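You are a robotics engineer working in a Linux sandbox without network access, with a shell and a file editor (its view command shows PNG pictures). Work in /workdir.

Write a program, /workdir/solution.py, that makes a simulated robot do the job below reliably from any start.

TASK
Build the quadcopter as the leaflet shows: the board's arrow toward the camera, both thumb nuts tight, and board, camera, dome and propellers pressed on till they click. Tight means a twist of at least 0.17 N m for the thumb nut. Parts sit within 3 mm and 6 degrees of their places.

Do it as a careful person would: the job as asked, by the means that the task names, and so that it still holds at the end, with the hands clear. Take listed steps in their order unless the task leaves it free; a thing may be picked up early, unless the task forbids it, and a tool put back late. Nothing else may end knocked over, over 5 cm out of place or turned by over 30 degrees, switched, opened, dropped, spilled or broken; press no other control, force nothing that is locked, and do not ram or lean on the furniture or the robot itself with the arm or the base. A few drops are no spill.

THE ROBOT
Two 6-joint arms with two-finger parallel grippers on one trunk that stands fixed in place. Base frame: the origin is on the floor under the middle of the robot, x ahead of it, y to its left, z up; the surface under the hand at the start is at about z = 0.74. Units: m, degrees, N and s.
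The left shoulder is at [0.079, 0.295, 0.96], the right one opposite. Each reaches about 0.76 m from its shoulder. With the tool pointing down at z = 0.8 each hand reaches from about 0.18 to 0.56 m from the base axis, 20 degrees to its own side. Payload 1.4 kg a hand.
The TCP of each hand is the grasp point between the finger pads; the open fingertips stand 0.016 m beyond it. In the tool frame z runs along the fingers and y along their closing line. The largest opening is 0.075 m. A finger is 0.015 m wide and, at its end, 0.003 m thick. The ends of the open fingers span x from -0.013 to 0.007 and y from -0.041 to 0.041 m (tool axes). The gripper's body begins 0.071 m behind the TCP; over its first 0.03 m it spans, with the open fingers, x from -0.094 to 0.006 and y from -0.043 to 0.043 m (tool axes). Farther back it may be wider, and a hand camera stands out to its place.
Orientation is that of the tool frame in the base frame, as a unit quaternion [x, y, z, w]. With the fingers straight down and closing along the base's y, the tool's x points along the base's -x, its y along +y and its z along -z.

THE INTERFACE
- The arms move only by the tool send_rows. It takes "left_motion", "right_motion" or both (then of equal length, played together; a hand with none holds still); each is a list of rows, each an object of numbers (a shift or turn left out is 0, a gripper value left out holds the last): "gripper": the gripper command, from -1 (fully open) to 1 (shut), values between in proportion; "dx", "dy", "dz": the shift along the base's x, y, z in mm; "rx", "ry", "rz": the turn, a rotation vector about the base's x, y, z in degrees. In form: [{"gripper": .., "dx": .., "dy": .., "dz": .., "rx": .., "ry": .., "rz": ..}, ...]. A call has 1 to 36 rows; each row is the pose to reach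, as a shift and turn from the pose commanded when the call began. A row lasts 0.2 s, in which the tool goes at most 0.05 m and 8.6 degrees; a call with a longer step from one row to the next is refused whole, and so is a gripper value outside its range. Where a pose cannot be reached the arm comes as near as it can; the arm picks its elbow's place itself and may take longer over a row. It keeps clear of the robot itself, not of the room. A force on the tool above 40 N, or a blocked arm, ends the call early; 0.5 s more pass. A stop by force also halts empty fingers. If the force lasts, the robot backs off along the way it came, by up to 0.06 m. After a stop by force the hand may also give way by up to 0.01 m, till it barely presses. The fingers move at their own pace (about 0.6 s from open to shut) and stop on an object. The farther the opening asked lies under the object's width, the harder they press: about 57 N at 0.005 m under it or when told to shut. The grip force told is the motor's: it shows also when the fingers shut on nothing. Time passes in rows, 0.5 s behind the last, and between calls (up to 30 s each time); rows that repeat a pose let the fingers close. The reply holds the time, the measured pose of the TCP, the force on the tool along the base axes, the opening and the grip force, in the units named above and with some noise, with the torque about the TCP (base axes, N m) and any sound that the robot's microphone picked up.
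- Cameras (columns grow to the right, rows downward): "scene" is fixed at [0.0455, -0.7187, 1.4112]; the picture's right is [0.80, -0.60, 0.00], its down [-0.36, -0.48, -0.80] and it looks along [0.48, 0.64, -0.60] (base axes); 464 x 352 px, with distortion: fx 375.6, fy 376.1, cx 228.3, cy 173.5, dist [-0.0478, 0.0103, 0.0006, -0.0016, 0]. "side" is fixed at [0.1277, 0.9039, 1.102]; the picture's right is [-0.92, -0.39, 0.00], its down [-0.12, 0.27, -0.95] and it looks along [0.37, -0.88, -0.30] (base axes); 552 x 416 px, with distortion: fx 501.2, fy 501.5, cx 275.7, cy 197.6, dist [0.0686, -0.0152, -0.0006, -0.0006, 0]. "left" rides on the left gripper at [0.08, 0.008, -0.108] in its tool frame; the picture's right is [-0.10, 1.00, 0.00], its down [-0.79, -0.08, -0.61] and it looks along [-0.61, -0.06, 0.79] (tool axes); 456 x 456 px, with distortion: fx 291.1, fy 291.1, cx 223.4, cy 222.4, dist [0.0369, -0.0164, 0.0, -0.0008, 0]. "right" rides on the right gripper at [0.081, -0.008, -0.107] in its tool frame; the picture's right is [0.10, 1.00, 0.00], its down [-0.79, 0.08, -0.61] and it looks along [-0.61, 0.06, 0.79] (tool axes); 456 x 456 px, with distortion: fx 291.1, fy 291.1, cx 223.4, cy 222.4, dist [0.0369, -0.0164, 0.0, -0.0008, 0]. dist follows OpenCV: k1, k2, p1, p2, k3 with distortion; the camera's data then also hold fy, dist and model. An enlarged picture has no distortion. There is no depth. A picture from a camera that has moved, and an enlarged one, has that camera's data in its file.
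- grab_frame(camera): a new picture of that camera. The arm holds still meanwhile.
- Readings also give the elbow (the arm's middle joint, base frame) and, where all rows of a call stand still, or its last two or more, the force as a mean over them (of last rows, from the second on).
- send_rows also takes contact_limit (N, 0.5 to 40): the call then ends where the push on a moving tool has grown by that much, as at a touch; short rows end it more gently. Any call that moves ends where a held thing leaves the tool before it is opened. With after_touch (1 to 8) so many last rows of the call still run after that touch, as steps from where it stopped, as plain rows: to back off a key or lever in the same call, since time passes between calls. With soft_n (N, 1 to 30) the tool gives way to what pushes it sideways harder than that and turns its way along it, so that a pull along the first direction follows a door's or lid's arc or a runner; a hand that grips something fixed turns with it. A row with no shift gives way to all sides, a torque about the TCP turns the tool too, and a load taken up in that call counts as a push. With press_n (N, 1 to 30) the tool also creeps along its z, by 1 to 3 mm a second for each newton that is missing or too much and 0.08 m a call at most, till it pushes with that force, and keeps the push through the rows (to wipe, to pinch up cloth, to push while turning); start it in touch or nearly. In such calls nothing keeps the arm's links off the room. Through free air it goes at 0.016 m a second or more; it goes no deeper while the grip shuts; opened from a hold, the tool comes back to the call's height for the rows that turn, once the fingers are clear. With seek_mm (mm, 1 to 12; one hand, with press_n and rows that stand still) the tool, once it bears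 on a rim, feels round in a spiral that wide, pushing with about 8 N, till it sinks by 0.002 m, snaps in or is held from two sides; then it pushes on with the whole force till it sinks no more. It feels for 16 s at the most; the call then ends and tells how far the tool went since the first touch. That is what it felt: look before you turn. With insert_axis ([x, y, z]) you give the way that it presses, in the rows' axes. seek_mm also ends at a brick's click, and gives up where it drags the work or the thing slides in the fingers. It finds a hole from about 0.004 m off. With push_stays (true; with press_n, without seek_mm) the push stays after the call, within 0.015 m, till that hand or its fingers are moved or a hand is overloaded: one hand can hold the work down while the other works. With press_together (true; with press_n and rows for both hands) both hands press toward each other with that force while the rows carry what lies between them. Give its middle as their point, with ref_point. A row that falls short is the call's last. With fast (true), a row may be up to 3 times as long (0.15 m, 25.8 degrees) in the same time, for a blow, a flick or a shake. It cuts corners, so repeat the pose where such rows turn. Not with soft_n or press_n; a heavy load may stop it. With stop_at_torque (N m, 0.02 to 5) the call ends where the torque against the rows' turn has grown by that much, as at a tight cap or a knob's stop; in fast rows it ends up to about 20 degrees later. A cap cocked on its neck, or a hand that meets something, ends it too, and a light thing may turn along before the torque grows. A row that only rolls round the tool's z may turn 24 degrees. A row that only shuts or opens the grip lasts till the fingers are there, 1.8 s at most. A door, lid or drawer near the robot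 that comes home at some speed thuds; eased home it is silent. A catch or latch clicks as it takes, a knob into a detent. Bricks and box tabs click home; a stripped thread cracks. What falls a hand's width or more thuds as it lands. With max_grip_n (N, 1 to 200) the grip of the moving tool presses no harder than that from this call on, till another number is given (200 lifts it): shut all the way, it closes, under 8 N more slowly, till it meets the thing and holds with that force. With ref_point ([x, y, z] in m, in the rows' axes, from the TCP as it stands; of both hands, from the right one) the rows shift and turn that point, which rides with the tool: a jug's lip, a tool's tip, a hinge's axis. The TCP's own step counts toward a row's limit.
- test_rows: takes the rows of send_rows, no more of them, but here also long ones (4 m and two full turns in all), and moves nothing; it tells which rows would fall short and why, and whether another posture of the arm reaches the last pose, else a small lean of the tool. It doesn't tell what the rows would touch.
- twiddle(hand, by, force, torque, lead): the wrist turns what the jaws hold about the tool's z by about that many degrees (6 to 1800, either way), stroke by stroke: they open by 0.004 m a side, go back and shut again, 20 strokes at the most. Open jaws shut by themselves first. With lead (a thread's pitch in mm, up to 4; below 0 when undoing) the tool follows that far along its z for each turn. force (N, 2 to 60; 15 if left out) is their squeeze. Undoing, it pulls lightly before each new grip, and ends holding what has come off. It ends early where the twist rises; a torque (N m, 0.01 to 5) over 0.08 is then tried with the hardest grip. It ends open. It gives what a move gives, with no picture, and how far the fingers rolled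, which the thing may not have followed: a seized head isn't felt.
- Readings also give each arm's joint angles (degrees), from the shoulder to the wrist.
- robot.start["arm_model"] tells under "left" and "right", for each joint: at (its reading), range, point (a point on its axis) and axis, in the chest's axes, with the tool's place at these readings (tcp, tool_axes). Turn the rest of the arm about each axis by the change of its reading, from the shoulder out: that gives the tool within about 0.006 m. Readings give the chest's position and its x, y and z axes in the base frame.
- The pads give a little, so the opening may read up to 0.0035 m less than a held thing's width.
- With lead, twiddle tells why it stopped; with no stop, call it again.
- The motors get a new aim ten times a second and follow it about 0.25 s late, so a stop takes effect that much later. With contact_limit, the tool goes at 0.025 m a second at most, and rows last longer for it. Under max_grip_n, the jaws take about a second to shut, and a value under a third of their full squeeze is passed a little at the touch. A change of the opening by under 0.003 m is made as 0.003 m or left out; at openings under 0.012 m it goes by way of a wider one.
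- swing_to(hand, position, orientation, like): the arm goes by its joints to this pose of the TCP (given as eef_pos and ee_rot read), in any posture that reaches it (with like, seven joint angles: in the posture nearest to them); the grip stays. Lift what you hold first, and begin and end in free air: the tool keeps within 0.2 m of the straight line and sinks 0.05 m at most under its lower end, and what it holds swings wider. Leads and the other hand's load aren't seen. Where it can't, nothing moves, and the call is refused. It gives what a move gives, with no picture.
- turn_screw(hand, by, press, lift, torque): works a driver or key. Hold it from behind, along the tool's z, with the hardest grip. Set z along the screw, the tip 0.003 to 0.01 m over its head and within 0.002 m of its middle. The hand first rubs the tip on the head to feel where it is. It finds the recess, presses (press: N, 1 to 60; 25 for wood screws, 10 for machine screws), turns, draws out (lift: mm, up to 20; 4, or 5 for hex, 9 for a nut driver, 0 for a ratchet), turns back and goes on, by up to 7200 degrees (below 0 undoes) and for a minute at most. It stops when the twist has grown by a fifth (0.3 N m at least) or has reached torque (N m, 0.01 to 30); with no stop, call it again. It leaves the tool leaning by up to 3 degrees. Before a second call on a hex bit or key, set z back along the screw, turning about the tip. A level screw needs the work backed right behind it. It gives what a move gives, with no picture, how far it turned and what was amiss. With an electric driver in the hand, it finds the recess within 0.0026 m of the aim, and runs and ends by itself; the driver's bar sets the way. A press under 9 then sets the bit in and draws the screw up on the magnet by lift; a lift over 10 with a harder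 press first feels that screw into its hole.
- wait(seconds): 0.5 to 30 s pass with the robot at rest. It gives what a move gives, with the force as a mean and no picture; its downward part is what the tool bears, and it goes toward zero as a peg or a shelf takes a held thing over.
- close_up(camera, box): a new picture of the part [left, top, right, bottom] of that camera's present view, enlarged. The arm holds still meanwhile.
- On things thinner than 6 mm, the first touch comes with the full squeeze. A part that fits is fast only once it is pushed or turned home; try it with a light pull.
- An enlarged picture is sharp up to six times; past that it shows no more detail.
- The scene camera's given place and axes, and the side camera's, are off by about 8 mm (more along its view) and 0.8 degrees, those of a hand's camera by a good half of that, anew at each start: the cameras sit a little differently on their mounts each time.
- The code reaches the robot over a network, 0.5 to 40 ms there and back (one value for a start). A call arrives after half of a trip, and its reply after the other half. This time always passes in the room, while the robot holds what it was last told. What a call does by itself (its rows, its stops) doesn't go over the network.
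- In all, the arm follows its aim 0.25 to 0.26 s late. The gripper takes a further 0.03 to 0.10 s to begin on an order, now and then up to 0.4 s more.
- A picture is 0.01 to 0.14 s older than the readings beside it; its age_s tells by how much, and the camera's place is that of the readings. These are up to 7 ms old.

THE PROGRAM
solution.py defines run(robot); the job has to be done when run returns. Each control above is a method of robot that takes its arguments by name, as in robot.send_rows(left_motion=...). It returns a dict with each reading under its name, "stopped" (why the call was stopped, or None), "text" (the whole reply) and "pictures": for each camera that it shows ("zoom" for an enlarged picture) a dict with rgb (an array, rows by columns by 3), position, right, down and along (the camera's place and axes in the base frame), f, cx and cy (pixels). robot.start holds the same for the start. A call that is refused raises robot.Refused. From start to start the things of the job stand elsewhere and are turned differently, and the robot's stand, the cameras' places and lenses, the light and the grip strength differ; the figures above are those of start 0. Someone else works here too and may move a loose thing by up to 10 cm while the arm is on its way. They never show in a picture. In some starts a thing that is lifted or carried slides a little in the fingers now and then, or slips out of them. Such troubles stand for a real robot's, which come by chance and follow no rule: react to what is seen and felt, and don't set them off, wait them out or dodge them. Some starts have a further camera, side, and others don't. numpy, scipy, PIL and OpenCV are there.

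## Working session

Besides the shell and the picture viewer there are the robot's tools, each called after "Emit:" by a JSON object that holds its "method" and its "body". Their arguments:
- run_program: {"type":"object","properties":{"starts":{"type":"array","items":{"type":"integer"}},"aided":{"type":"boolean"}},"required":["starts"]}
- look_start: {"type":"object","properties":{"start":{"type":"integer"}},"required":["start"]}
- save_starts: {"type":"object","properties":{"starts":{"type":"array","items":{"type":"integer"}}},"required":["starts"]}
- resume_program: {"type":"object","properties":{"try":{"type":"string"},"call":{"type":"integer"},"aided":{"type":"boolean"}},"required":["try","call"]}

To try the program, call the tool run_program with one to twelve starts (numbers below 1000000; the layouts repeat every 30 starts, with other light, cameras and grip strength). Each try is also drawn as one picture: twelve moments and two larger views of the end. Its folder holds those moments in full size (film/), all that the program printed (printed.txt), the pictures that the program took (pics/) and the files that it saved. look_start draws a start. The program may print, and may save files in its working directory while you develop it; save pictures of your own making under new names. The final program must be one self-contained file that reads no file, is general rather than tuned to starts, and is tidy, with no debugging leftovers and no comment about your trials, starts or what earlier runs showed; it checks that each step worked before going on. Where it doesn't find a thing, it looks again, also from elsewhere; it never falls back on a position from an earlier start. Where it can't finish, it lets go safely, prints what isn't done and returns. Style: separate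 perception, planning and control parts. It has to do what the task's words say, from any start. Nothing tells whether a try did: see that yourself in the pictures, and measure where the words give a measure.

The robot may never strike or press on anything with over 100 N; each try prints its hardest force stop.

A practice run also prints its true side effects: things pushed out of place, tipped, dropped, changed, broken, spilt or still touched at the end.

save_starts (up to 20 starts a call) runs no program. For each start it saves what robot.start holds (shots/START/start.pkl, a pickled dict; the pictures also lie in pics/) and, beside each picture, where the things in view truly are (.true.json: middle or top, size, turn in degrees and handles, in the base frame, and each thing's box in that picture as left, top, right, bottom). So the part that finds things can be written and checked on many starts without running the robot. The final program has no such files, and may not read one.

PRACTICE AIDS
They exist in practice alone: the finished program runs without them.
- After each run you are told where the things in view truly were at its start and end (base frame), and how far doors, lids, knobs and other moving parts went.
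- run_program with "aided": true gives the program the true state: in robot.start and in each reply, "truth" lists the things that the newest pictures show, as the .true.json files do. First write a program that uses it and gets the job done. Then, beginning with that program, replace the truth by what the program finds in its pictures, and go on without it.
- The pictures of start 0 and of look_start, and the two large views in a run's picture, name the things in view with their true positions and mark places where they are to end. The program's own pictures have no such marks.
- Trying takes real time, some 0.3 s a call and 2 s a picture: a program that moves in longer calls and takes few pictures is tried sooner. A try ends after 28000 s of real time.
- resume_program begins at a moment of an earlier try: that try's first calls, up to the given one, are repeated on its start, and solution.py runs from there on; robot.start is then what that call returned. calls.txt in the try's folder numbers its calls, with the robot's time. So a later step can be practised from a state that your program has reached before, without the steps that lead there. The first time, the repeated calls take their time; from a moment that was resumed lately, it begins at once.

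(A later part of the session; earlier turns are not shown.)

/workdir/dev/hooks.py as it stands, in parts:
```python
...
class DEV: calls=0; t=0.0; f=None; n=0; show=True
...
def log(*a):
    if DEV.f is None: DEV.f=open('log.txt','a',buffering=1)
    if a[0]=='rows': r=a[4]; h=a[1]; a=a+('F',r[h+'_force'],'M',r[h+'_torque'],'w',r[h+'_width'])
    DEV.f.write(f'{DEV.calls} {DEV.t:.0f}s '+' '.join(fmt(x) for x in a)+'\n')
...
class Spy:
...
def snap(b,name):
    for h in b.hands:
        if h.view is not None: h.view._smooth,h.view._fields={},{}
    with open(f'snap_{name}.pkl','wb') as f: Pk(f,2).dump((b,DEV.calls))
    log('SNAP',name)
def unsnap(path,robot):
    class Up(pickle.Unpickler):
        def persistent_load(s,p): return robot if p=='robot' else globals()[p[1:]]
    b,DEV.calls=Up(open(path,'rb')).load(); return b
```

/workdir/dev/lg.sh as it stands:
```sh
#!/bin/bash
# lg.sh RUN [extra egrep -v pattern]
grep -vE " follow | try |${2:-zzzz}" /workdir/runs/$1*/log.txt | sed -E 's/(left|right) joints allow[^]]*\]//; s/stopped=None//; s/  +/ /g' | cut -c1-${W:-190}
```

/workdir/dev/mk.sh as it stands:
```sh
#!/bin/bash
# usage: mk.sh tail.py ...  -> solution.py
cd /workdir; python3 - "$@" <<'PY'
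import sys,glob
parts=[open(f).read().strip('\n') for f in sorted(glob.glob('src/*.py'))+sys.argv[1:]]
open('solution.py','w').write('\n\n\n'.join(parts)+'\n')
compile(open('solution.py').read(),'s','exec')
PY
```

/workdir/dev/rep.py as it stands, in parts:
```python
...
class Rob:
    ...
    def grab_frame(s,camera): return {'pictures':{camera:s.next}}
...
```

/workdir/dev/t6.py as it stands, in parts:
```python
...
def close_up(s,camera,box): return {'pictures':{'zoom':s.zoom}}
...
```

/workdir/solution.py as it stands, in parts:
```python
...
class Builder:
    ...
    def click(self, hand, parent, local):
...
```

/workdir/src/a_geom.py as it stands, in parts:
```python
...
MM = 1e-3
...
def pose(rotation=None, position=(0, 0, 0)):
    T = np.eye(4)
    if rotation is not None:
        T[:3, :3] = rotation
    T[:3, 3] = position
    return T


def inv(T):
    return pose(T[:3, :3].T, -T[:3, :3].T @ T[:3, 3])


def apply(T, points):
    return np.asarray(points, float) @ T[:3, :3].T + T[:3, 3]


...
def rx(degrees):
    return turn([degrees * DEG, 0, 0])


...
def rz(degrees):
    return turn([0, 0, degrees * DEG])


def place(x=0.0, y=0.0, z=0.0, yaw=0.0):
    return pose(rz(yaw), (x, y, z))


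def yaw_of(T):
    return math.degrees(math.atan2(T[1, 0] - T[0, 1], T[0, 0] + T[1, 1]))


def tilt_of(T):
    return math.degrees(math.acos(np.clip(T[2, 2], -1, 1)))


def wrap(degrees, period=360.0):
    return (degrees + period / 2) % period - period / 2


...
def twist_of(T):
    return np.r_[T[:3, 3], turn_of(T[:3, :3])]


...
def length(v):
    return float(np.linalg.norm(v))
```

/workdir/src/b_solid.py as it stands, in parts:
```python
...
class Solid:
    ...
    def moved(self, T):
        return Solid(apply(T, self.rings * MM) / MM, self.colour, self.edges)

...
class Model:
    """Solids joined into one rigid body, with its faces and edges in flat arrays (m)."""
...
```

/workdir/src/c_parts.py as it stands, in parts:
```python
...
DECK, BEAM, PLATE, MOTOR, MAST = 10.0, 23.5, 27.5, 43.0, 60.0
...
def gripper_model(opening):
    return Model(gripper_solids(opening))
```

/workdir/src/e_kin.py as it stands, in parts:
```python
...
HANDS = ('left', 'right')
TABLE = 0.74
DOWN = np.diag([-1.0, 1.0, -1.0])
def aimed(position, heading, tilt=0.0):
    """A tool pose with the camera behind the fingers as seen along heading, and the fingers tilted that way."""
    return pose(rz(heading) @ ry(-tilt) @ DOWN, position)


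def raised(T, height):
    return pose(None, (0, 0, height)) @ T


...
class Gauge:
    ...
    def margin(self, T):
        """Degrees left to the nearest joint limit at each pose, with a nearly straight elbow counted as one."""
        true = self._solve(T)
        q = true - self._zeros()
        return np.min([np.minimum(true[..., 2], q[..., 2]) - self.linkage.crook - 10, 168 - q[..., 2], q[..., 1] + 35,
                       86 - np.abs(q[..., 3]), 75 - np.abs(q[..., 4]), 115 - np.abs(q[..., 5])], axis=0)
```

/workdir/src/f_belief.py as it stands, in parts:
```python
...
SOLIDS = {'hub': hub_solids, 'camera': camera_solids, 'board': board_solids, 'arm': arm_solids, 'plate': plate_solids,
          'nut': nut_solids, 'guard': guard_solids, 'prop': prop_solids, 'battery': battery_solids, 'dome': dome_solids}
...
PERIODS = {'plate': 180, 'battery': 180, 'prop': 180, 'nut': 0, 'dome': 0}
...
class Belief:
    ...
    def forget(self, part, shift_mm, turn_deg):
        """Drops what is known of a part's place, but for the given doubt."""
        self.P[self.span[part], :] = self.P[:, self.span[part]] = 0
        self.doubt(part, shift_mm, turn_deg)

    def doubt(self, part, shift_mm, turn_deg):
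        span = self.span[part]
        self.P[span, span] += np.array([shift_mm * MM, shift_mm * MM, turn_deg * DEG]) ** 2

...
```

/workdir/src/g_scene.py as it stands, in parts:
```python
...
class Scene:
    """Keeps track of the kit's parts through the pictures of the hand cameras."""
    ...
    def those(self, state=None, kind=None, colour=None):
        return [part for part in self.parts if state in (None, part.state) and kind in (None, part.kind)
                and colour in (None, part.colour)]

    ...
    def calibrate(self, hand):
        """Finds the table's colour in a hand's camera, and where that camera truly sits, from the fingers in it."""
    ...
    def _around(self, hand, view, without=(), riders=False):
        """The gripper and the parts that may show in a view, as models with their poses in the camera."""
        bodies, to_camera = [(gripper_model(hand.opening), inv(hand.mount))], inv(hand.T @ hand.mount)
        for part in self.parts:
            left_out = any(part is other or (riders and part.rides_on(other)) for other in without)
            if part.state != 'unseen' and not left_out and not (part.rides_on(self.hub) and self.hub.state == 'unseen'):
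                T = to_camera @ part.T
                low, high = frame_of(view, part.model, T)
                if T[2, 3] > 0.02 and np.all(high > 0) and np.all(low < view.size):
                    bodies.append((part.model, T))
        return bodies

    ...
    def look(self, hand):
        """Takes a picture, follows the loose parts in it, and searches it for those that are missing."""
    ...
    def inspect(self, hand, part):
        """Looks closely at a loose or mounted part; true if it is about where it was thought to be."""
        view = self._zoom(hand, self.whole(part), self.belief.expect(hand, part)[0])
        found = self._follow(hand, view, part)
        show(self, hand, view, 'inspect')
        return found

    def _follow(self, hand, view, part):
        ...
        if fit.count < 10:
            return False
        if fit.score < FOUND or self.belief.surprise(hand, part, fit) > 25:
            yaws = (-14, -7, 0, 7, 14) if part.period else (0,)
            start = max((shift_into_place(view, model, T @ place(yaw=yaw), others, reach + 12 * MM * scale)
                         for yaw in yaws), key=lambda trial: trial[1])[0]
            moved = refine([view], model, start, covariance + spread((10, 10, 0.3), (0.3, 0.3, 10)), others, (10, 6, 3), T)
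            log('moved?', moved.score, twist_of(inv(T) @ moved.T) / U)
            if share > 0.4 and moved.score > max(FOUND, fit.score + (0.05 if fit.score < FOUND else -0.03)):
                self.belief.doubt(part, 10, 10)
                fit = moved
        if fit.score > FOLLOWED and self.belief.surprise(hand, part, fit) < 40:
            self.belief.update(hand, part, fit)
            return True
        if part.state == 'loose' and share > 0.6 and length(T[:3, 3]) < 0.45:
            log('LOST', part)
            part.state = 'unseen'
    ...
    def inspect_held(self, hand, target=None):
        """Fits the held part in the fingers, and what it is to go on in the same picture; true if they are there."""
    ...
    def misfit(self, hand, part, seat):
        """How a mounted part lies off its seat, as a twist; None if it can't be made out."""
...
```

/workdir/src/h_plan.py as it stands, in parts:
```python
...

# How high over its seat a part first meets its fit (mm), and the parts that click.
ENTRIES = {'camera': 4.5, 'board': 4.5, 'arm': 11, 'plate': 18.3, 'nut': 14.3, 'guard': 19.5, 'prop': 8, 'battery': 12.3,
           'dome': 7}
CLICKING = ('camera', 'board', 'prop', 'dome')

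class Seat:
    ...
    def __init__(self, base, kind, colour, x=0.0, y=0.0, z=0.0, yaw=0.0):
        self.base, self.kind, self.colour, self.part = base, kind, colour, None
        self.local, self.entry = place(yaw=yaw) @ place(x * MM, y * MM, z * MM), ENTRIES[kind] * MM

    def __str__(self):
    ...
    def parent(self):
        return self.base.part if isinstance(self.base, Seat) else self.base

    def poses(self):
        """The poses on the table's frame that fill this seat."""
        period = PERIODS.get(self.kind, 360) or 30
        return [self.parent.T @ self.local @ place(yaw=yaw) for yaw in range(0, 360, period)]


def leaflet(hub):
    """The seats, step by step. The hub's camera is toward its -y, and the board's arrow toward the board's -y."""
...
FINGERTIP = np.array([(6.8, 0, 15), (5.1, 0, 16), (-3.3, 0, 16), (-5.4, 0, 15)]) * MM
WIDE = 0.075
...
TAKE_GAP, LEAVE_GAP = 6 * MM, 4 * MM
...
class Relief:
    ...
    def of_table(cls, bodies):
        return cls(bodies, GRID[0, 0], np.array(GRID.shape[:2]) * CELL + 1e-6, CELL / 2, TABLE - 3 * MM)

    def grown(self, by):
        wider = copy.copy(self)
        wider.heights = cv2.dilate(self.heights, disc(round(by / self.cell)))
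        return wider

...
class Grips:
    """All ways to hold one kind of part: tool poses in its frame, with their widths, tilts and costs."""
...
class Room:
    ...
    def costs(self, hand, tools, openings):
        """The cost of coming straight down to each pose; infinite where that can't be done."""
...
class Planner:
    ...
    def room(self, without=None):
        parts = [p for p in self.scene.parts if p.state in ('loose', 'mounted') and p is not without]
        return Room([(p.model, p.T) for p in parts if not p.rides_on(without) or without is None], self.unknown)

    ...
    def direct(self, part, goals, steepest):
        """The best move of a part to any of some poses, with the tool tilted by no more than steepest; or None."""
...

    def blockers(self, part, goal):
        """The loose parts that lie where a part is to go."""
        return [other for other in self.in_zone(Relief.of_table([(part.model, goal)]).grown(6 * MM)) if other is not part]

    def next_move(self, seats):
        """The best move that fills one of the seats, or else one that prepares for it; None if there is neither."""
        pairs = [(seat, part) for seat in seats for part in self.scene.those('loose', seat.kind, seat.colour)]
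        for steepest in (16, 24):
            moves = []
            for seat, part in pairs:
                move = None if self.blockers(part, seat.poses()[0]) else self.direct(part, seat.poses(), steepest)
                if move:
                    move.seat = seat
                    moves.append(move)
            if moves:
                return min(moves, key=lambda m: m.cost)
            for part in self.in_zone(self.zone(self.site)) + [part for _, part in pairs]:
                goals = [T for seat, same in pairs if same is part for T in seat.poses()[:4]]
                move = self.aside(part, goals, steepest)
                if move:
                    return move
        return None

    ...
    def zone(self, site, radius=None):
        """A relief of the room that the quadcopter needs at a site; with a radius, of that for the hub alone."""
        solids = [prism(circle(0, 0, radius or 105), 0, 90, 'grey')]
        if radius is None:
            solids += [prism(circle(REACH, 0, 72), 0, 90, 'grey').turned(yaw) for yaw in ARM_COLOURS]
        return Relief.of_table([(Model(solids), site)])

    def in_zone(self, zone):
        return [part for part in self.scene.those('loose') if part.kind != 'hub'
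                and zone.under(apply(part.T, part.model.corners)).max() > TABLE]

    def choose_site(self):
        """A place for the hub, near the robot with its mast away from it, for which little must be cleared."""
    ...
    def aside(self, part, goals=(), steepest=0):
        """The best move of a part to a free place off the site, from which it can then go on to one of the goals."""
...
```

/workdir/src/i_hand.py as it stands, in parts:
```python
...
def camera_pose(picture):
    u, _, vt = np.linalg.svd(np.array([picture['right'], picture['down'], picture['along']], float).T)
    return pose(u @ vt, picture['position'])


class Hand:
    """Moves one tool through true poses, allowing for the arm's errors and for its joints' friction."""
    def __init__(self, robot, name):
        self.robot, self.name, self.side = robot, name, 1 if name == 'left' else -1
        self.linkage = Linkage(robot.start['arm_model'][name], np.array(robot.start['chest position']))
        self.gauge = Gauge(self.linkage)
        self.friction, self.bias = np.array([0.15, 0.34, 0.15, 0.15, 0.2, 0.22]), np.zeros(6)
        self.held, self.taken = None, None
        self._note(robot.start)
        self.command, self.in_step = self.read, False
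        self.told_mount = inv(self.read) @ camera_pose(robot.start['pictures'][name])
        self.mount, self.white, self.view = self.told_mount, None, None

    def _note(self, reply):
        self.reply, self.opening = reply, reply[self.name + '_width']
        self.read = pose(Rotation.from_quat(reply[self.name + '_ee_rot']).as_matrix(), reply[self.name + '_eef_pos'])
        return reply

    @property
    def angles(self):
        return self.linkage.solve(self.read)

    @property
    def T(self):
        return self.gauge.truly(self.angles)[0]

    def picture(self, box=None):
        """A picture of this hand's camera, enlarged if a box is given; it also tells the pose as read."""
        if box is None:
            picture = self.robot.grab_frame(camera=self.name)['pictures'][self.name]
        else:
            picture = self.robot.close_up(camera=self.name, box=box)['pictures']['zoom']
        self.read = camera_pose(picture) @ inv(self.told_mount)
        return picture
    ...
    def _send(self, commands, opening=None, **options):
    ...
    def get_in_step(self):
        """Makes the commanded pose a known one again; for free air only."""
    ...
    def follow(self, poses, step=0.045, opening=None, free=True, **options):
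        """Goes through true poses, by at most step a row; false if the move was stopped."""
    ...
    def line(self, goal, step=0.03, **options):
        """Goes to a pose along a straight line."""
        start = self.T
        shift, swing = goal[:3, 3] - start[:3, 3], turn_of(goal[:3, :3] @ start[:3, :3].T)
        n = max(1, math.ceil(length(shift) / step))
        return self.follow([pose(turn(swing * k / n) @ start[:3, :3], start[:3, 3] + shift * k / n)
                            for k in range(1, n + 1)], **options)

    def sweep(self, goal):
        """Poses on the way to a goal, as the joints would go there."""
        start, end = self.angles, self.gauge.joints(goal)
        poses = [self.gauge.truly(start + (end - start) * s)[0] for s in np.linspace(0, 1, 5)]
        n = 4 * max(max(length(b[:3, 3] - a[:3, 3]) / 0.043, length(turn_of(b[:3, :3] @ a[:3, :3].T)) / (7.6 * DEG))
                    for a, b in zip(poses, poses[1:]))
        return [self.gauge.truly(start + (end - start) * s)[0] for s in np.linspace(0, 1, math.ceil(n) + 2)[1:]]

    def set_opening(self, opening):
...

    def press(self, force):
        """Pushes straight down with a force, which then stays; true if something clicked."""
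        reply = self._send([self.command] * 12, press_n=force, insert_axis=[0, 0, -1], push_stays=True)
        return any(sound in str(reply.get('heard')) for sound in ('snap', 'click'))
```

```bash
cd /workdir; W=170 dev/lg.sh 024 " rows | held |gripped|take error|SNAP" | cut -d' ' -f3- | tail -48; grep " rows " runs/024*/log.txt | grep -E "heard|stopped=[^N]" | cut -c1-300
```

```text
RIGHT [-0.23, -1.3, 6.57]
RIGHT [-3.12, -4.0, 12.91] [441. -90.6 793.4]
FINE 60 [-0.55 1.01 0.07 -0.19 -0.05 -0.08] [-0.13 -0.19 0.09] None [-2.49, 1.52, 0.88] [-3.9, -4.5, 13.55] [ 0.7 0.3 -0.4]
FINE 45 [ 0.64 1.16 -0.01 -0.19 0.06 0.27] [-0.06 -0.16 0.05] None [-2.26, 1.72, 0.77] [-2.47, -4.51, 13.98] [ 0.9 0.5 -0.5]
FINE 30 [ 1.07 1.13 0.06 -0.23 0.29 0.3 ] [-0.19 -0.22 0.05] None [-2.46, 2.02, 0.65] [-2.33, -4.8, 13.93] [ 1.1 0.7 -0.5]
FINE 15 [ 1.59 1.2 0.09 -0.36 0.39 -0.22] [-0.21 -0.17 0.07] None [-2.9, 2.25, 0.75] [-3.11, -4.65, 13.76] [ 1.5 0.9 -0.5]
FINE 0 [ 2.24 0.77 -0.12 -0.3 0.41 -0.22] [-0.19 -0.12 0.06] None [-2.32, 2.03, 0.58] [-2.98, -4.7, 13.73] [ 1.7 1.1 -0.5]
FINE -15 [ 2.35 0.74 -0.08 -0.13 0.78 -0.06] [-0.06 -0.17 0.07] None [-2.37, 1.76, 1.02] [-2.29, -4.0, 14.01] [ 1.9 1.3 -0.6]
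FINE -30 [ 2.74 -0.07 0. 0.01 0.52 -0.29] [ 0.02 -0. 0.06] None [-0.72, 0.71, 1.21] [-3.04, -4.62, 14.19] [ 1.8 1.6 -0.6]
FINE -45 [ 2.53 0. -0.15 0.05 0.64 -0.3 ] [ 0.01 -0.12 0.06] None [-0.25, 0.09, 0.7] [-2.5, -4.35, 14.17] [ 2. 1.8 -0.6]
FINE -60 [ 2.83 -0.98 -0.22 0.1 0.62 -0.3 ] [-0.1 -0.09 0.05] None [-0.03, 0.42, -0.24] [-2.36, -4.33, 14.09] [ 2.1 2. -0.6]
FINE -75 [ 2.37 -1.39 -0.28 0.18 0.57 -0.4 ] [-0.05 -0.07 0.08] None [0.94, -0.46, -0.11] [-2.29, -4.54, 14.11] [ 2.2 2.1 -0.6]
FINE -90 [ 2.13 -2.09 0.15 0.11 0.49 -0.32] [0.09 0.16 0.07] None [1.85, -1.78, 0.3] [-2.42, -4.08, 14.17] [ 2.4 2.2 -0.6]
FINE -105 [ 1.59 -2.24 0.03 0.22 0.52 -0.87] [-0.13 -0.11 0.1 ] None [0.81, -0.38, 0.23] [-2.38, -4.18, 14.12] [ 2.5 2.4 -0.7]
moved? 0.63 [-0.95 -1.96 -0.06 0.02 0.02 -0.59]
misfit purple nut 0.77 112.80 [-0.06 -0.44 -0.21 -0.26 -0.42 0.57]
FINE 60 [-0.21 0.05 0.8 -0.16 -0.1 -0.79] [0.02 0.05 0.12] None [-1.35, 0.34, -0.05] [-1.81, -3.82, 13.82] [ 3. 3.3 -0.7]
FINE 45 [ 0.36 0.49 0.74 -0.16 0. -0.8 ] [ 0.05 -0.04 0.16] None [-1.79, 0.81, 0.1] [-2.02, -3.74, 13.77] [ 3.4 3.5 -0.9]
FINE 30 [-1.19 1.21 0.73 -0.07 0.15 -1.3 ] [-0.07 -0.03 0.19] None [-1.75, 1.74, -0.08] [-2.55, -4.07, 14.38] [ 3.5 4. -1. ]
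FINE 15 [-3.28 2.39 0.32 -0.28 -0.35 -2. ] [-0.11 0.13 0.28] None [-1.31, 2.59, 0.03] [-2.32, -4.15, 14.04] [ 3.4 4.4 -1. ]
FINE 0 [-3.61 3.96 0.07 -0.53 -0.2 -2.44] [-0.17 -0.02 0.34] None [-1.76, 3.35, 0.44] [-2.32, -4.04, 14.21] [ 3.3 4.5 -1.1]
FINE -15 [-1.92 6.23 0.25 -0.83 -0.09 -2.63] [-0.21 -0.13 0.38] None [-1.16, 3.28, 0.82] [-2.86, -4.11, 14.47] [ 3.3 4.5 -1. ]
FINE -30 [-1.2 6.93 0.08 -0.93 -0.3 -1.97] [-0.32 0. 0.28] None [0.46, 3.34, 1.43] [-2.32, -3.61, 14.09] [ 3.3 4.6 -1. ]
FINE -45 [ 0.22 8.07 0.3 -0.84 -0.01 -2.92] [-0.23 -0.05 0.45] None [0.75, 2.61, 0.56] [-2.29, -3.97, 14.13] [ 3.3 4.7 -1. ]
FINE -60 [ 3.29 7.25 0.08 -0.84 0.13 -1.63] [-0.2 0.11 0.22] None [2.89, 1.34, 0.21] [-2.3, -3.63, 13.98] [ 3.3 5. -1. ]
FINE -75 [ 4.3 6.7 0.2 -0.76 0.11 -3.25] [-0.25 0.01 0.41] None [1.94, 1.83, 0.2] [-2.34, -3.73, 14.07] [ 3.3 5.2 -1.1]
FINE -90 [ 4.93 5.39 0.62 -0.76 0.24 -2.07] [-0.13 0.18 0.29] None [3.75, -0.04, -0.07] [-2.13, -3.58, 14.14] [ 3.4 5.4 -1. ]
FINE -105 [ 4.52 3.82 0.61 -0.39 0.02 -1.98] [-0.04 0.21 0.35] None [3.81, -0.6, 0.69] [-1.77, -3.44, 14.33] [ 3.3 5.7 -1.1]
moved? 0.66 [-6.66 4.32 -0.38 0.04 -0.24 -1.67]
misfit purple nut 0.79 111.00 [-0.39 -0.26 -0.38 -0.41 -0.35 5.5 ]
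FINE 60 [-1.63 -4.62 0.6 0.39 0.27 -2.41] [-0.01 0.16 0.3 ] None [-0.63, 0.28, -0.01] [-1.9, -3.07, 14.47] [ 3.8 7.8 -1.3]
FINE 45 [-0.58 -2.01 0.89 0.23 0.23 -1.94] [-0.04 0.13 0.29] None [-0.94, 0.97, 0.1] [-2.32, -3.57, 14.49] [ 3.8 7.9 -1.4]
FINE 30 [-9.18 -0.08 0.8 -0.23 -1.21 -3.08] [-0.16 -0.05 0.46] None [-0.94, 2.52, 0.06] [-2.15, -3.08, 14.44] [ 3.2 8.1 -1.5]
FINE 15 [-5.74 5.93 1.12 -1.27 -0.79 -1.97] [-0.11 -0.14 0.31] None [0.0, 2.42, 0.98] [-3.27, -3.48, 14.33] [ 3.2 8.1 -1.5]
FINE 0 [ 1.77 11.13 0.7 -2.1 0.71 -0.1 ] [-0.05 -0.12 0.02] None [-1.56, 3.03, 0.53] [-3.2, -3.01, 14.07] [ 3.5 8.4 -1.5]
FINE -15 [ 8.51 4.89 -0.41 -1.42 1.87 0.29] [0.02 0.03 0. ] None [-0.11, 0.12, -0.15] [-2.74, -2.77, 13.72] [ 3.8 8.8 -1.4]
FINE -30 [-1.33 0.14 0.53 0.12 -0.38 -0.11] [0.01 0. 0.03] None [-0.48, 0.52, 0.1] [-2.6, -2.91, 13.51] [ 3.9 9. -1.4]
FINE -45 [-1.04 0.82 0.48 0.11 -0.16 -0. ] [-0. 0.01 0.02] None [-0.5, 0.73, 0.18] [-2.66, -2.82, 13.93] [ 4. 9.1 -1.4]
FINE -60 [-1.44 0.98 0.76 0.1 -0.33 0.14] [0. 0.02 0.01] None [1.42, -1.1, -0.49] [-2.56, -2.87, 13.9] [ 4.2 9.2 -1.4]
FINE -75 [-1.19 1.41 0.42 0.06 -0.38 -0.06] [0.01 0.01 0.01] None [0.86, -0.75, -0.59] [-2.42, -2.95, 13.91] [ 4.3 9.1 -1.2]
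FINE -90 [-0.8 1.53 0.36 0.06 -0.3 0.27] [ 0.01 -0. -0.01] None [1.6, -1.09, -0.42] [-2.32, -2.77, 13.91] [ 4.4 9.2 -1.2]
FINE -105 [-0.47 2.22 0.58 0.16 -0.36 0.21] [-0. 0.01 0.02] None [1.76, -0.93, -0.55] [-2.14, -2.42, 13.5] [ 4.5 9.3 -1.2]
moved? 0.11 [ 7.59 10.95 -0.14 0. 0.01 15.19]
moved? 0.21 [-8.77 -2.04 -0.09 0.05 -0.18 9.33]
misfit purple nut 0.13 105.80 [ 0.71 0.7 1.39 -3.81 1.61 -3.5 ]
744 868s rows left 3 {} stopped=stopped in row 3 (left hand): the held thing left the tool; the commanded pose is now the measured one  left joints allow a turn about the tool's z of=[150.0, -90.0] stopped in row 3 (left hand)=the held thing left the tool; the commanded pose is now the measured one 
```

```bash
cd /workdir
python3 - <<'EOF'
p='src/h_plan.py'; s=open(p).read()
s=s.replace('''# How high over its seat a part first meets its fit (mm), and the parts that click.
ENTRIES = {'camera': 4.5, 'board': 4.5, 'arm': 11, 'plate': 18.3, 'nut': 14.3, 'guard': 19.5, 'prop': 8, 'battery': 12.3,
           'dome': 7}
''','''# How high over its seat a part first meets its fit, and how high it rests until it is fastened (mm).
FITS = {'camera': (4.5, 1.5), 'board': (4.5, 1.3), 'arm': (11, 0), 'plate': (18.3, 0.5), 'nut': (14.3, 6),
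        'guard': (19.5, 0), 'prop': (8, 1.5), 'battery': (12.3, 0), 'dome': (7, 1.5)}
''')
s=s.replace('''        self.base, self.kind, self.colour, self.part = base, kind, colour, None
        self.local, self.entry = place(yaw=yaw) @ place(x * MM, y * MM, z * MM), ENTRIES[kind] * MM
''','''        self.base, self.kind, self.colour = base, kind, colour
        self.local = place(yaw=yaw) @ place(x * MM, y * MM, z * MM)
        self.entry, self.rest = np.array(FITS[kind]) * MM
        self.part, self.done = None, False
''')
s=s.replace('''    def poses(self):
        """The poses on the table's frame that fill this seat."""
        period = PERIODS.get(self.kind, 360) or 30
        return [self.parent.T @ self.local @ place(yaw=yaw) for yaw in range(0, 360, period)]
''','''    @property
    def T(self):
        return self.parent.T @ self.local

    def poses(self):
        """All poses of a part that fill this seat."""
        return [self.T @ place(yaw=yaw) for yaw in range(0, 360, PERIODS.get(self.kind, 360) or 30)]
''')
s=s.replace("self.blockers(part, seat.poses()[0])","self.blockers(part, seat.T)")
s=s.replace('''    def blockers(self, part, goal):''','''    def has_room(self, move, T):
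        """Whether the hand of a move can still come down on its part when that is at T."""
        gap = LEAVE_GAP if move.part.state == 'held' else TAKE_GAP
        cost = self.room(move.part).costs(move.hand, (T @ move.tool)[None], move.width + 2 * gap - 2 * MM)
        return np.isfinite(cost[0]) and not (move.part.state == 'held' and self.blockers(move.part, T))

    def blockers(self, part, goal):''')
s=s.replace("Relief.of_table([(part.model, goal)]).grown(6 * MM)","Relief.of_table([(part.model, goal)]).grown(4 * MM)")
open(p,'w').write(s)

p='src/g_scene.py'; s=open(p).read()
s=s.replace("            if share > 0.4 and moved.score >","            if (share > 0.4 or moved.count > 150) and moved.score >")
s=s.replace('''        for part in self.parts:
            left_out =''','''        bodies += [(gripper_model(other.opening), to_camera @ other.T) for other in self.hands
                   if other is not hand and length(other.T[:3, 3] - hand.T[:3, 3]) < 0.3]
        for part in self.parts:
            left_out =''')
open(p,'w').write(s)

p='src/i_hand.py'; s=open(p).read()
s=s.replace('''        self.held, self.taken = None, None
''','''        self.held, self.taken, self.clicked = None, None, False
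''')
s=s.replace('''        self.reply, self.opening = reply, reply[self.name + '_width']
''','''        self.reply, self.opening = reply, reply[self.name + '_width']
        self.clicked |= any(sound in str(reply.get('heard')) for sound in ('snap', 'click'))
''')
s=s[:s.index("    def press(self, force):")]+'''    def press(self, force):
        """Pushes straight down with a force, which stays until the hand is moved."""
        self._send([self.command] * 12, press_n=force, insert_axis=[0, 0, -1], push_stays=True)

    def pause(self):
        return self._note(self.robot.wait(seconds=0.5))

    def twist(self, readings=1):
        """The torque that resists a clockwise turn about the vertical, as a mean of some readings."""
        replies = [self.reply] + [self.pause() for _ in range(readings - 1)]
        return float(np.mean([reply[self.name + '_torque'][2] for reply in replies]))
'''
open(p,'w').write(s)
EOF
cat > src/j_job.py <<'EOF'
# ======================================================================================
# Control: taking, setting down and mounting parts
# ======================================================================================

# Where a hand looks from (x, y to its own side, z, heading to its own side, tilt); the first is where it rests.
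STATIONS = [(0.27, 0.42, 0.97, 15, 0), (0.28, 0.12, 0.97, -15, 0), (0.46, 0.16, 0.94, -15, 8), (0.47, 0.4, 0.94, 10, 8),
            (0.33, 0.2, 0.93, -95, 0), (0.56, 0.28, 0.93, 0, 22), (0.55, 0.1, 0.93, -20, 25), (0.4, 0.3, 0.95, 0, 0)]
CARRY = 0.085
# The twist that is read when a nut counts as tight (N m); it includes the friction of the wrist and of the thread.
TIGHT = 0.27


class Setback(Exception):
    """A step went wrong; it may be tried again."""


class Builder:
    def __init__(self, robot):
        self.robot = robot
        self.hands = [Hand(robot, name) for name in HANDS]
        self.scene = Scene(self.hands)
        self.steps, self.planner = leaflet(self.scene.hub), None

    def other(self, hand):
        return self.hands[1] if hand is self.hands[0] else self.hands[0]

    def lowest(self, hand, T):
        """The height over the table of the lowest point of the fingers or of what they hold, with the tool at T."""
        points = FINGERTIP if hand.held is None else np.vstack([FINGERTIP, apply(hand.held.local, hand.held.model.corners)])
        return apply(T, points)[:, 2].min() - TABLE

    def above(self, hand, T, height=CARRY):
        return raised(T, max(0.0, height - self.lowest(hand, T)))

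    def go(self, hand, goal, **options):
        if not hand.line(goal, **options):
            raise Setback(f'the {hand.name} hand was stopped')

    def travel(self, hand, goal, opening=None):
        """Rises, if need be, and goes over everything to a pose."""
        if self.lowest(hand, hand.T) < CARRY - 0.01:
            self.go(hand, self.above(hand, hand.T), free=False)
        hand.get_in_step()
        path = [self.above(hand, T) for T in hand.sweep(self.above(hand, goal))]
        if not hand.follow(path, opening=opening):
            raise Setback(f'the {hand.name} hand was stopped on its way')

    def go_to_station(self, hand, index):
        x, y, z, heading, tilt = STATIONS[index]
        self.travel(hand, aimed((x, y * hand.side, z), heading * hand.side, tilt), WIDE)

    def make_way(self, hand):
        """Brings the other hand to where it rests."""
        other = self.other(hand)
        if length(other.T[:2, 3] - (STATIONS[0][0], STATIONS[0][1] * other.side)) > 0.03:
            self.go_to_station(other, 0)

    def survey(self):
        for hand in self.hands:
            self.make_way(hand)
            self.go_to_station(hand, 2)
            self.scene.calibrate(hand)
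            for index in (2, 1, 4, 0, 3):
                self.go_to_station(hand, index)
                self.scene.look(hand)
        for index, hand in itertools.product((5, 6, 7, 2, 3, 1), self.hands):
            if self.scene.those('unseen'):
                self.make_way(hand)
                self.go_to_station(hand, index)
                self.scene.look(hand)
        self.planner = Planner(self.scene)

    def take(self, move):
        hand, part = move.hand, move.part
        self.make_way(hand)
        planned = part.T
        self.travel(hand, planned @ move.tool, move.width + 2 * TAKE_GAP)
        self.scene.look(hand)
        if part.state != 'loose' or not self.scene.inspect(hand, part):
            raise Setback(f'the {part} is not where it was')
        if length(part.T[:3, 3] - planned[:3, 3]) > 0.012 or not self.planner.has_room(move, part.T):
            raise Setback(f'the {part} does not lie as planned')
        self.go(hand, self.above(hand, part.T @ move.tool, min(part.model.corners[:, 2].max(), 0.07) + 0.008))
        if not self.scene.inspect(hand, part):
            raise Setback(f'the {part} is not where it was')
        self.go(hand, part.T @ move.tool, step=0.012)
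        log('take error', twist_of(inv(part.T @ move.tool) @ hand.T) / U)
        hand.set_opening(0)
        log('gripped', part, hand.opening / MM, move.width / MM)
        if not -0.005 < hand.opening - move.width < 0.003:
            hand.set_opening(move.width + 2 * TAKE_GAP)
            self.scene.belief.doubt(part, 5, 5)
            raise Setback(f'the fingers missed the {part}')
        local = inv(hand.T) @ part.T
        local[1, 3] -= (local @ move.tool)[1, 3]
        part.state, part.parent, part.local, hand.held, hand.taken = 'held', hand, local, part, local
        self.go(hand, self.above(hand, hand.T))
        self.scene.inspect_held(hand)

    def let_go(self, hand, parent=None):
        part, T = hand.held, hand.held.T
        hand.set_opening(hand.opening + 2 * LEAVE_GAP + 2 * MM)
        hand.held, part.parent, part.state = None, parent, 'mounted' if parent else 'loose'
        part.local = T if parent is None else inv(parent.T) @ T
        self.scene.belief.forget(part, 2, 3)

    def set_down(self, move):
        hand, part, goal = move.hand, move.part, move.goal
        self.travel(hand, goal @ inv(part.local))
        self.scene.look(hand)
        self.scene.inspect_held(hand)
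        self.go(hand, raised(goal, 0.01) @ inv(part.local))
        self.go(hand, raised(goal, -0.001) @ inv(part.local), step=0.005, free=False)
        self.let_go(hand)
        part.local = place(*part.T[:2, 3], TABLE, yaw_of(part.T))
        self.go(hand, self.above(hand, hand.T), free=False)
        self.scene.look(hand)

    def carry_out(self, move):
        log('MOVE', move.part, move.hand.name, move.cost, 'tilt', 180 - tilt_of(move.tool), move.part.T[:2, 3] * 100, move.goal[:2, 3] * 100, yaw_of(move.goal), 'seat' if move.seat else 'aside')
        if move.seat:
            move.seat.local = move.seat.local @ inv(move.seat.T) @ move.goal
        self.take(move)
        if move.seat:
            self.mount(move.hand, move.seat)
        else:
            self.set_down(move)

    def mount(self, hand, seat):
        """Puts the held part into its seat, clicks it home if it is of that kind, and checks it there."""
        part, hub = hand.held, self.scene.hub
        self.travel(hand, seat.T @ inv(part.local))
        self.scene.look(hand)
        self.scene.inspect_held(hand, seat.parent)
        self.lower(hand, seat, seat.entry + 0.02)
        self.scene.look(hand)
        self.scene.inspect_held(hand, seat.parent)
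        hand.clicked = False
        self.insert(hand, seat)
        if part.kind in CLICKING:
            self.press_home(hand, seat)
        self.let_go(hand, seat.parent)
        seat.part, seat.done = part, hand.clicked if part.kind in CLICKING else part.kind != 'nut'
        part.local = raised(seat.local, 0 if seat.done else seat.rest)
        self.scene.belief.forget(part, 0.7, 1.5)
        self.scene.belief.doubt(hub, 1, 1)
        self.go(hand, raised(hand.T, 0.035), free=False)
        self.scene.look(hand)
        self.scene.misfit(hand, part, seat.local)

    def lower(self, hand, seat, height, step=0.02, free=True):
        """Brings the held part to a height over its seat; gives the height that it reached."""
        self.go(hand, raised(seat.T, height) @ inv(hand.held.local), step=step, free=free)
        return hand.held.T[2, 3] - seat.T[2, 3]

    def insert(self, hand, seat):
        """Lets the held part down into its fit with light touches, and tries anew whenever it meets a rim."""
        part, height, inside = hand.held, seat.entry, seat.rest + 1.6 * MM
        for attempt in range(8):
            height = self.lower(hand, seat, height + 4 * MM, 0.01, attempt == 0)
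            self.scene.inspect_held(hand, seat.parent)
            log('HOVER', part, twist_of(inv(seat.T) @ part.T) / U)
            while height > inside:
                aim = max(height - 10 * MM, seat.rest - 2.5 * MM)
                height = self.lower(hand, seat, aim, 0.004, False)
                log('TAP', aim / MM, twist_of(inv(seat.T) @ part.T) / U)
                if height > aim + 3 * MM:
                    break
            self.scene.belief.doubt(self.scene.hub, 0.5, 0.5)
            self.scene.inspect_held(hand, seat.parent)
            height = part.T[2, 3] - seat.T[2, 3]
            log('SEEN', part, twist_of(inv(seat.T) @ part.T) / U)
            if height <= inside:
                return
            self.lower(hand, seat, height + 12 * MM, free=False)
        raise Setback(f'the {part} does not go in')

    def press_home(self, hand, seat):
        """Pushes ever harder until it clicks. The camera's socket overhangs, so there the hub is held down."""
        holder = self.other(hand) if seat.kind == 'camera' else None
        if holder:
            self.hold_down(holder, apply(self.scene.hub.T, np.array([-22 * holder.side, 58, DECK]) * MM), 4)
        for force in (15, 23, 30):
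            if not hand.clicked:
                hand.press(force)
                log('PRESS', force, hand.clicked, hand.reply[hand.name + '_mean force'], twist_of(inv(seat.T) @ hand.held.T) / U if hand.held else '')
        hand.press(1)
        if holder:
            self.lift_off(holder)

    def hold_down(self, hand, spot, force):
        """Presses the shut fingertips on a spot of the work, leaning out of the other hand's way."""
        hub, R = self.scene.hub, rx(-35 * hand.side) @ DOWN
        local = inv(hub.T) @ pose(rz(yaw_of(hub.T) + 90) @ R, spot) @ place(z=-16 * MM)
        self.travel(hand, raised(hub.T @ local @ place(z=-0.09), 0.02), 0)
        self.scene.look(hand)
        self.go(hand, raised(hub.T @ local @ place(z=-0.015), 0.015))
        self.scene.look(hand)
        self.go(hand, raised(hub.T @ local, 0.003), step=0.01)
        hand.press(force)
        log('HOLD', twist_of(inv(hub.T @ local) @ hand.T) / U)

    def lift_off(self, hand):
        hand.press(1)
        self.go(hand, raised(hand.T @ place(z=-0.09), 0.02), free=False)

    def tighten(self, seat):
        """Runs a nut down its stud, stroke by stroke, while the other hand holds the far rear arm down."""
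        nut, hub = seat.part, self.scene.hub
        hand = self.hands[0] if seat.T[1, 3] > hub.T[1, 3] else self.hands[1]
        holder = self.other(hand)

        def tool(heading):
            return aimed(nut.T[:3, 3] + (0, 0, 21.5 * MM), heading) @ place(2 * MM)

        def arc(start, end):
            return [tool(heading) for heading in np.linspace(start, end, math.ceil(abs(end - start) / 8) + 1)[1:]]

        headings = [heading for heading in range(-180, 181, 5) if hand.gauge.margin(tool(heading)) > 4]
        first, last = max(headings), min(headings)
        self.make_way(hand)
        self.travel(hand, tool(first), 0.036)
        self.scene.look(hand)
        self.go(hand, raised(tool(first), 0.025))
        motor = max((arm.T for arm in self.steps[2][:2]), key=lambda T: T[1, 3] * holder.side)[:3, 3]
        self.hold_down(holder, motor + np.array([0, 8 * holder.side, MOTOR]) * MM, 10)
        for stroke in range(16):
            self.scene.belief.doubt(hub, 1.5, 1)
            self.scene.look(hand)
            off = self.scene.misfit(hand, nut, seat.local)
            if off is None:
                raise Setback('the nut is not to be seen on its stud')
            nut.local = raised(seat.local, max(off[2], 0))
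            if stroke == 0 or length(hand.T[:3, 3] - tool(first)[:3, 3]) > 2 * MM:
                self.go(hand, tool(first), step=0.012)
            hand.set_opening(0)
            heading, twist = first, 0.0
            while heading > last and twist < TIGHT:
                step = min(heading - last, 8 if twist > 0.13 else 25 if off[2] < 2.5 * MM else 110)
                if not hand.follow(arc(heading, heading - step), free=False):
                    raise Setback('the hand was stopped on the nut')
                heading, twist = heading - step, hand.twist()
                twist = hand.twist(4) if twist > TIGHT - 0.03 else twist
                log('TURN', heading, twist, twist_of(inv(tool(heading)) @ hand.T) / U)
            hand.set_opening(0.036)
            if twist >= TIGHT:
                seat.done = off[2] < 2 * MM
                break
            if not hand.follow(arc(heading, first)):
                raise Setback('the hand was stopped on the nut')
        self.go(hand, raised(hand.T, 0.035), free=False)
        self.lift_off(holder)
        self.scene.belief.doubt(hub, 4, 3)
        self.scene.look(hand)
        self.scene.misfit(hand, nut, seat.local)

    def advance(self):
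        """Does the next thing that the job needs; false when nothing is left."""
        planner, hub = self.planner, self.scene.hub
        seats = next(([seat for seat in step if not seat.done] for step in self.steps
                      if not all(seat.done for seat in step)), None)
        if seats is None:
            return False
        if planner.site is None:
            planner.choose_site()
        if not self.scene.those('mounted') and (length(hub.T[:2, 3] - planner.site[:2, 3]) > 0.015
                                                or abs(wrap(yaw_of(inv(planner.site) @ hub.T))) > 8):
            move = planner.site_move()
        elif any(seat.part for seat in seats):
            seat = next(seat for seat in seats if seat.part)
            if seat.kind == 'nut':
                self.tighten(seat)
                return True
            raise Setback('not clicked')
        else:
            move = planner.next_move(seats)
        if move is None:
            raise Setback(f'no way is found to go on with the {seats[0]}')
        self.carry_out(move)
        return True
EOF
python3 - <<'EOF'
p='/workdir/src/h_plan.py'; s=open(p).read()
s=s.replace('''        pairs = [(seat, part) for seat in seats for part in self.scene.those('loose', seat.kind, seat.colour)]
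''','''        pairs = [(seat, part) for seat in seats for part in self.scene.those('loose', seat.kind, seat.colour)]
        in_the_way = self.in_zone(self.zone(self.scene.hub.T))
        if seats[0].kind not in ('camera', 'board'):
            move = self.clear([part for part in in_the_way if part.kind != seats[0].kind])
            if move:
                return move
''')
s=s.replace("for part in self.in_zone(self.zone(self.site)) + [part for _, part in pairs]:","for part in in_the_way + [part for _, part in pairs]:")
s=s.replace('''    def next_move(self, seats):''','''    def clear(self, parts):
        """A move that sets one of some parts aside, or None."""
        return next(filter(None, (self.aside(part) for part in parts)), None)

    def site_move(self):
        """The next move toward having the hub on its site."""
        hub = self.scene.hub
        return (self.clear(self.in_zone(self.zone(self.site, 95))) or self.direct(hub, [self.site], 24)
                or self.clear(self.in_zone(self.zone(self.site))) or self.aside(hub, [self.site], 24))

    def next_move(self, seats):''')
open(p,'w').write(s)
EOF
cat > dev/xl.py <<'EOF'
def fresh(b):
    b.planner.grips={p.kind:Grips(p) for p in {p.kind:p for p in b.scene.parts}.values()}
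    for p in b.scene.parts: p.model=Model(SOLIDS[p.kind](p.colour))
    if not hasattr(b,'steps'): b.steps=leaflet(b.scene.hub)
    for st in b.steps:
        for s in st: s.entry,s.rest=np.array(FITS[s.kind])*MM
    for h in b.hands: h.clicked=False
    return b
def side(robot,p,w=.16,cam='side'):
    pic=robot.start['pictures'].get(cam) or robot.grab_frame(camera=cam)['pictures'][cam]
    robot.start['pictures'][cam]=pic
    q=apply(inv(camera_pose(pic)),p); u=q[:2]/q[2]*pic['f']+(pic['cx'],pic['cy']); r=w/2*pic['f']/q[2]
    z=robot.close_up(camera=cam,box=[int(u[0]-r),int(u[1]-r*.7),int(u[0]+r),int(u[1]+r*.7)])['pictures']['zoom']
    cv2.imwrite(f's{DEV.calls:04d}.jpg',z['rgb'][:,:,::-1])
EOF
cat > dev/x2.py <<'EOF'
def run(robot):
    robot=Spy(robot); b=fresh(unsnap('/workdir/runs/014_start0/snap_hub.pkl',robot))
    while b.advance(): snap(b,str(DEV.calls))
EOF
dev/mk.sh dev/hooks.py dev/xl.py dev/x2.py
```

```text
(no output)
```

Emit:
{"method": "resume_program", "body": {"try": "014_start0", "call": 85}}

```text
start 0: the program crashed; ended at 1068 s after 772 calls; force stops 0; side effects: qd guard1 on the floor; picture: runs/025_start0/film.png
truly, at the start (base frame, m): quadcopter hub middle [0.515, 0.034, 0.773], turned 179.0 degrees; motor arm middle [0.477, -0.193, 0.765], turned -165.0 degrees; rotor guard middle [0.454, -0.354, 0.754], turned 132.0 degrees; motor arm middle [0.459, 0.146, 0.765], turned -178.0 degrees; rotor guard middle [0.621, 0.267, 0.754], turned 89.0 degrees; motor arm middle [0.481, 0.264, 0.765], turned 92.0 degrees; rotor guard middle [0.596, 0.393, 0.754], turned -78.0 degrees; motor arm middle [0.634, -0.167, 0.765], turned -113.0 degrees; rotor guard middle [0.678, -0.345, 0.754], turned -71.0 degrees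; top plate middle [0.49, -0.1, 0.748], turned 0.0 degrees; flight battery middle [0.295, 0.305, 0.755], turned 24.0 degrees; kit propeller middle [0.295, -0.302, 0.748], turned -96.0 degrees; kit propeller middle [0.364, 0.382, 0.748], turned 175.0 degrees; kit propeller middle [0.442, 0.426, 0.748], turned 1.0 degrees; kit propeller middle [0.374, 0.022, 0.748], turned 3.0 degrees; control board middle [0.372, 0.31, 0.745], turned 150.0 degrees
truly, at the end (base frame, m): quadcopter hub middle [0.38, -0.003, 0.773], turned -150.0 degrees; motor arm middle [0.298, 0.021, 0.766], turned 163.0 degrees; rotor guard middle [0.297, 0.139, 0.754], turned 113.0 degrees; motor arm middle [0.403, 0.079, 0.766], turned 73.0 degrees; rotor guard middle [0.479, -0.1, 0.01], turned -128.0 degrees; motor arm middle [0.462, -0.027, 0.766], turned -18.0 degrees; rotor guard middle [0.409, -0.103, 0.76], turned -64.0 degrees; motor arm middle [0.358, -0.085, 0.766], turned -104.0 degrees; rotor guard middle [0.47, 0.072, 0.754], turned 25.0 degrees; top plate middle [0.38, -0.002, 0.772], turned -151.0 degrees; flight battery middle [0.295, 0.305, 0.755], turned 24.0 degrees; kit propeller middle [0.295, -0.302, 0.748], turned -96.0 degrees; kit propeller middle [0.304, 0.123, 0.757], turned 117.0 degrees; kit propeller middle [0.442, 0.426, 0.748], turned 1.0 degrees; kit propeller middle [0.367, -0.237, 0.748], turned -30.0 degrees; control board middle [0.38, -0.003, 0.756], turned -150.0 degrees
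Traceback (most recent call last):
  File "solution.py", line 1887, in run
    while b.advance(): snap(b,str(DEV.calls))
          ~~~~~~~~~^^
  File "solution.py", line 1814, in advance
    raise Setback('not clicked')
<run_path>.Setback: not clicked
```

```bash
cd /workdir; W=120 dev/lg.sh 025 " rows | held |gripped|take error|HOVER|TAP|TURN|misfit purple|moved" | cut -d' ' -f1,3- | tail -100; grep " rows " runs/025*/log.txt | grep -E "heard|stopped=[^N]" | sed -E 's/(left|right) joints allow[^]]*\]//' | cut -c1-200
```

```text
85 MOVE red camera left 0.83 tilt 0.00 [36.44 18.84] [29.7 -0.18] -89.74 seat
105 SEEN red camera [ 0.31 0.17 1.43 -0.04 0.04 -0.2 ]
109 LOST black plate
111 HOLD [-2.51 -3.29 -2.38 -0.4 -0.33 0.2 ]
112 PRESS 15 False [-1.01, 1.96, 12.8] [ 1.4 -0.6 -1.18 -0.34 -0.42 -0.14]
113 PRESS 23 True [-2.85, 4.36, 21.85] [ 1.04 -0.75 -3.35 -0.7 -0.31 -0.26]
120 misfit red camera 0.77 184.20 [ 0.13 0.19 0.38 -0.14 -0.16 0.13]
120 SNAP 120
120 MOVE green board left 2.46 tilt 0.00 [36.29 30.73] [35.43 -0.13] -89.52 seat
143 SEEN green board [ 0.27 0.29 1.22 -0.17 -0.14 0.04]
144 PRESS 15 False [-1.96, 1.67, 11.68] [ 0.77 0.38 -1.59 -0.37 -0.58 0.06]
145 PRESS 23 True [-3.75, 3.96, 20.86] [ 1.57 -1.02 -3.9 -1.16 -0.59 0.04]
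150 misfit green board 0.86 156.40 [-0.06 0.21 0.06 0.06 0.44 0.18]
150 SNAP 150
150 MOVE purple nut left 0.18 tilt 0.00 [33.39 11.17] [35. 18.] 0.00 aside
169 SNAP 169
169 MOVE white arm left 0.52 tilt 0.00 [47.18 29.7 ] [43.74 8.29] 45.50 seat
189 SEEN white arm [-0.63 -0.6 -0.01 0.04 -0.08 -0.06]
193 misfit white arm 0.85 499.40 [-0.18 -0.24 0.28 -0.1 0.15 0.2 ]
193 SNAP 193
193 MOVE red arm right 0.52 tilt 0.00 [ 44.71 -20.37] [27.18 -8.53] -134.70 seat
198 confirm black plate 0.73 661.00 (0.96 1.00) 1.26
216 SEEN red arm [-0.44 -0.47 0.26 -0.08 0.16 -0.01]
220 misfit red arm 0.86 574.60 [-0.03 -0.16 0.68 -0.03 0.17 0.16]
220 SNAP 220
220 MOVE black plate right 2.49 tilt 16.00 [51.19 -4.79] [ 51. -22.] -120.00 aside
238 SNAP 238
238 MOVE red arm left 0.63 tilt 0.00 [42.05 14.39] [27.04 8.22] 135.33 seat
259 SEEN red arm [-0.53 0.08 0.16 -0.19 0.12 -0.32]
263 misfit red arm 0.88 552.20 [-0.13 -0.08 0.26 -0.01 0.25 -0.25]
263 SNAP 263
263 MOVE white arm right 4.70 tilt 24.00 [ 62.34 -19.46] [ 41. -20.] -30.00 aside
282 SNAP 282
282 MOVE white arm right 0.53 tilt 0.00 [ 40.93 -20.03] [43.87 -8.36] -44.56 seat
302 SEEN white arm [ 0.04 0.28 -0.23 -0.05 0.22 -0.13]
306 misfit white arm 0.79 528.60 [ 0.14 -0.23 0.08 -0.14 0.01 -0.28]
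306 SNAP 306
306 MOVE black plate right 0.25 tilt 0.00 [ 51.03 -22.12] [35.45 -0.09] -89.57 seat
327 SEEN black plate [-0.21 0.14 1.29 -0.03 -0.06 0.01]
331 misfit black plate 0.77 398.20 [-0.19 -0.09 0.93 -0.21 -0.07 -0.03]
331 SNAP 331
331 MOVE purple nut left 0.03 tilt 0.00 [34.9 17.95] [35.41 5.08] -29.52 seat
353 SEEN purple nut [ 0. -0.21 5.89 0.21 -0.05 0.32]
357 SNAP 357
366 HOLD [-1.71 0.79 2.01 -2.94 0.24 0.71]
504 SNAP 504
504 MOVE purple nut right 3.89 tilt 40.00 [65.14 -5.88] [ 51. -18.] 0.00 aside
524 SNAP 524
524 MOVE purple nut right 0.15 tilt 0.00 [ 51. -18.01] [35.83 -4.33] 91.66 seat
544 SEEN purple nut [ 0.14 -0.74 5.81 -0.04 0.23 0.24]
548 SNAP 548
558 HOLD [-6.34 -1.95 4.96 3.16 -0.65 -0.1 ]
703 LOST grey hub
704 SNAP 704
704 MOVE yellow guard left 2.61 tilt 16.00 [58.29 40.79] [40.32 -9.26] -63.56 seat
728 SEEN yellow guard [-0.2 -0.11 -2.81 -0.06 0.07 0.07]
732 misfit yellow guard 0.14 834.00 [-0.75 -0.31 -3.74 -1.78 0.55 1.87]
732 SNAP 732
732 MOVE yellow guard right 5.22 tilt 8.00 [ 46.75 -36.49] [29.82 11.87] 116.44 seat
754 SEEN yellow guard [-0.13 0.94 0.78 0.33 0.06 0.1 ]
758 misfit yellow guard 0.14 828.20 [-0.14 0.35 -5.99 -2.1 2. 1.52]
758 SNAP 758
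758 MOVE yellow guard left 7.81 tilt 10.00 [61.32 25.8 ] [24.5 -3.95] -153.56 seat
780 SEEN yellow guard [-0.08 0. 1.07 -0.33 -0.23 0.05]
784 misfit yellow guard 0.04 785.60 [ 0.69 -0.35 -0.23 1.22 4.27 -1.05]
784 SNAP 784
784 MOVE yellow guard right 7.92 tilt 48.00 [ 67.94 -33.04] [49. 22.] 0.00 aside
803 SNAP 803
803 MOVE yellow guard left 1.23 tilt 0.00 [49.24 22.22] [45.64 6.55] 26.44 seat
825 SEEN yellow guard [ 0.1 0.14 -1.43 -0.09 0.02 0.07]
829 misfit yellow guard 0.10 700.80 [-0.45 0.12 -3.77 -1.49 -0.78 1.57]
829 SNAP 829
829 MOVE blue prop left 1.07 tilt 0.00 [35.12 37.98] [29.82 11.87] 116.44 seat
849 SEEN blue prop [-0.05 -0.13 2.33 -0.11 -0.19 0.26]
850 PRESS 15 False [-1.12, 0.43, 8.43] [ 0.15 -0.53 -34.92 -0.12 -0.25 0.16]
851 PRESS 23 False [-3.44, 1.2, 22.34] [ 0.19 -1.22 -36.23 0.01 -0.85 0.24]
852 PRESS 30 False [-4.39, 1.27, 29.83] [ 0.17 -1.29 -37.02 0.08 -0.94 0.24]
857 misfit blue prop 0.17 195.00 [ 0.21 0.15 -2.13 2.16 -0.72 -0.84]
857 SNAP 857
113 121s rows left 12 {'press_n': 23, 'insert_axis': [0, 0, -1], 'push_stays': True} stopped=None   heard=snap F [-2.4, 3.8, 22.7] M [0.28, -0.49, 0.08] w 0.02
145 161s rows left 12 {'press_n': 23, 'insert_axis': [0, 0, -1], 'push_stays': True} stopped=None   heard=snap F [-3.3, 3.9, 22.1] M [0.42, -0.3, -0.01] w 0.03
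781 975s rows left 1 {} stopped=None   heard=thud, thud F [-0.2, 1.2, -0.9] M [0.0, 0.0, 0.01] w 0.05
```

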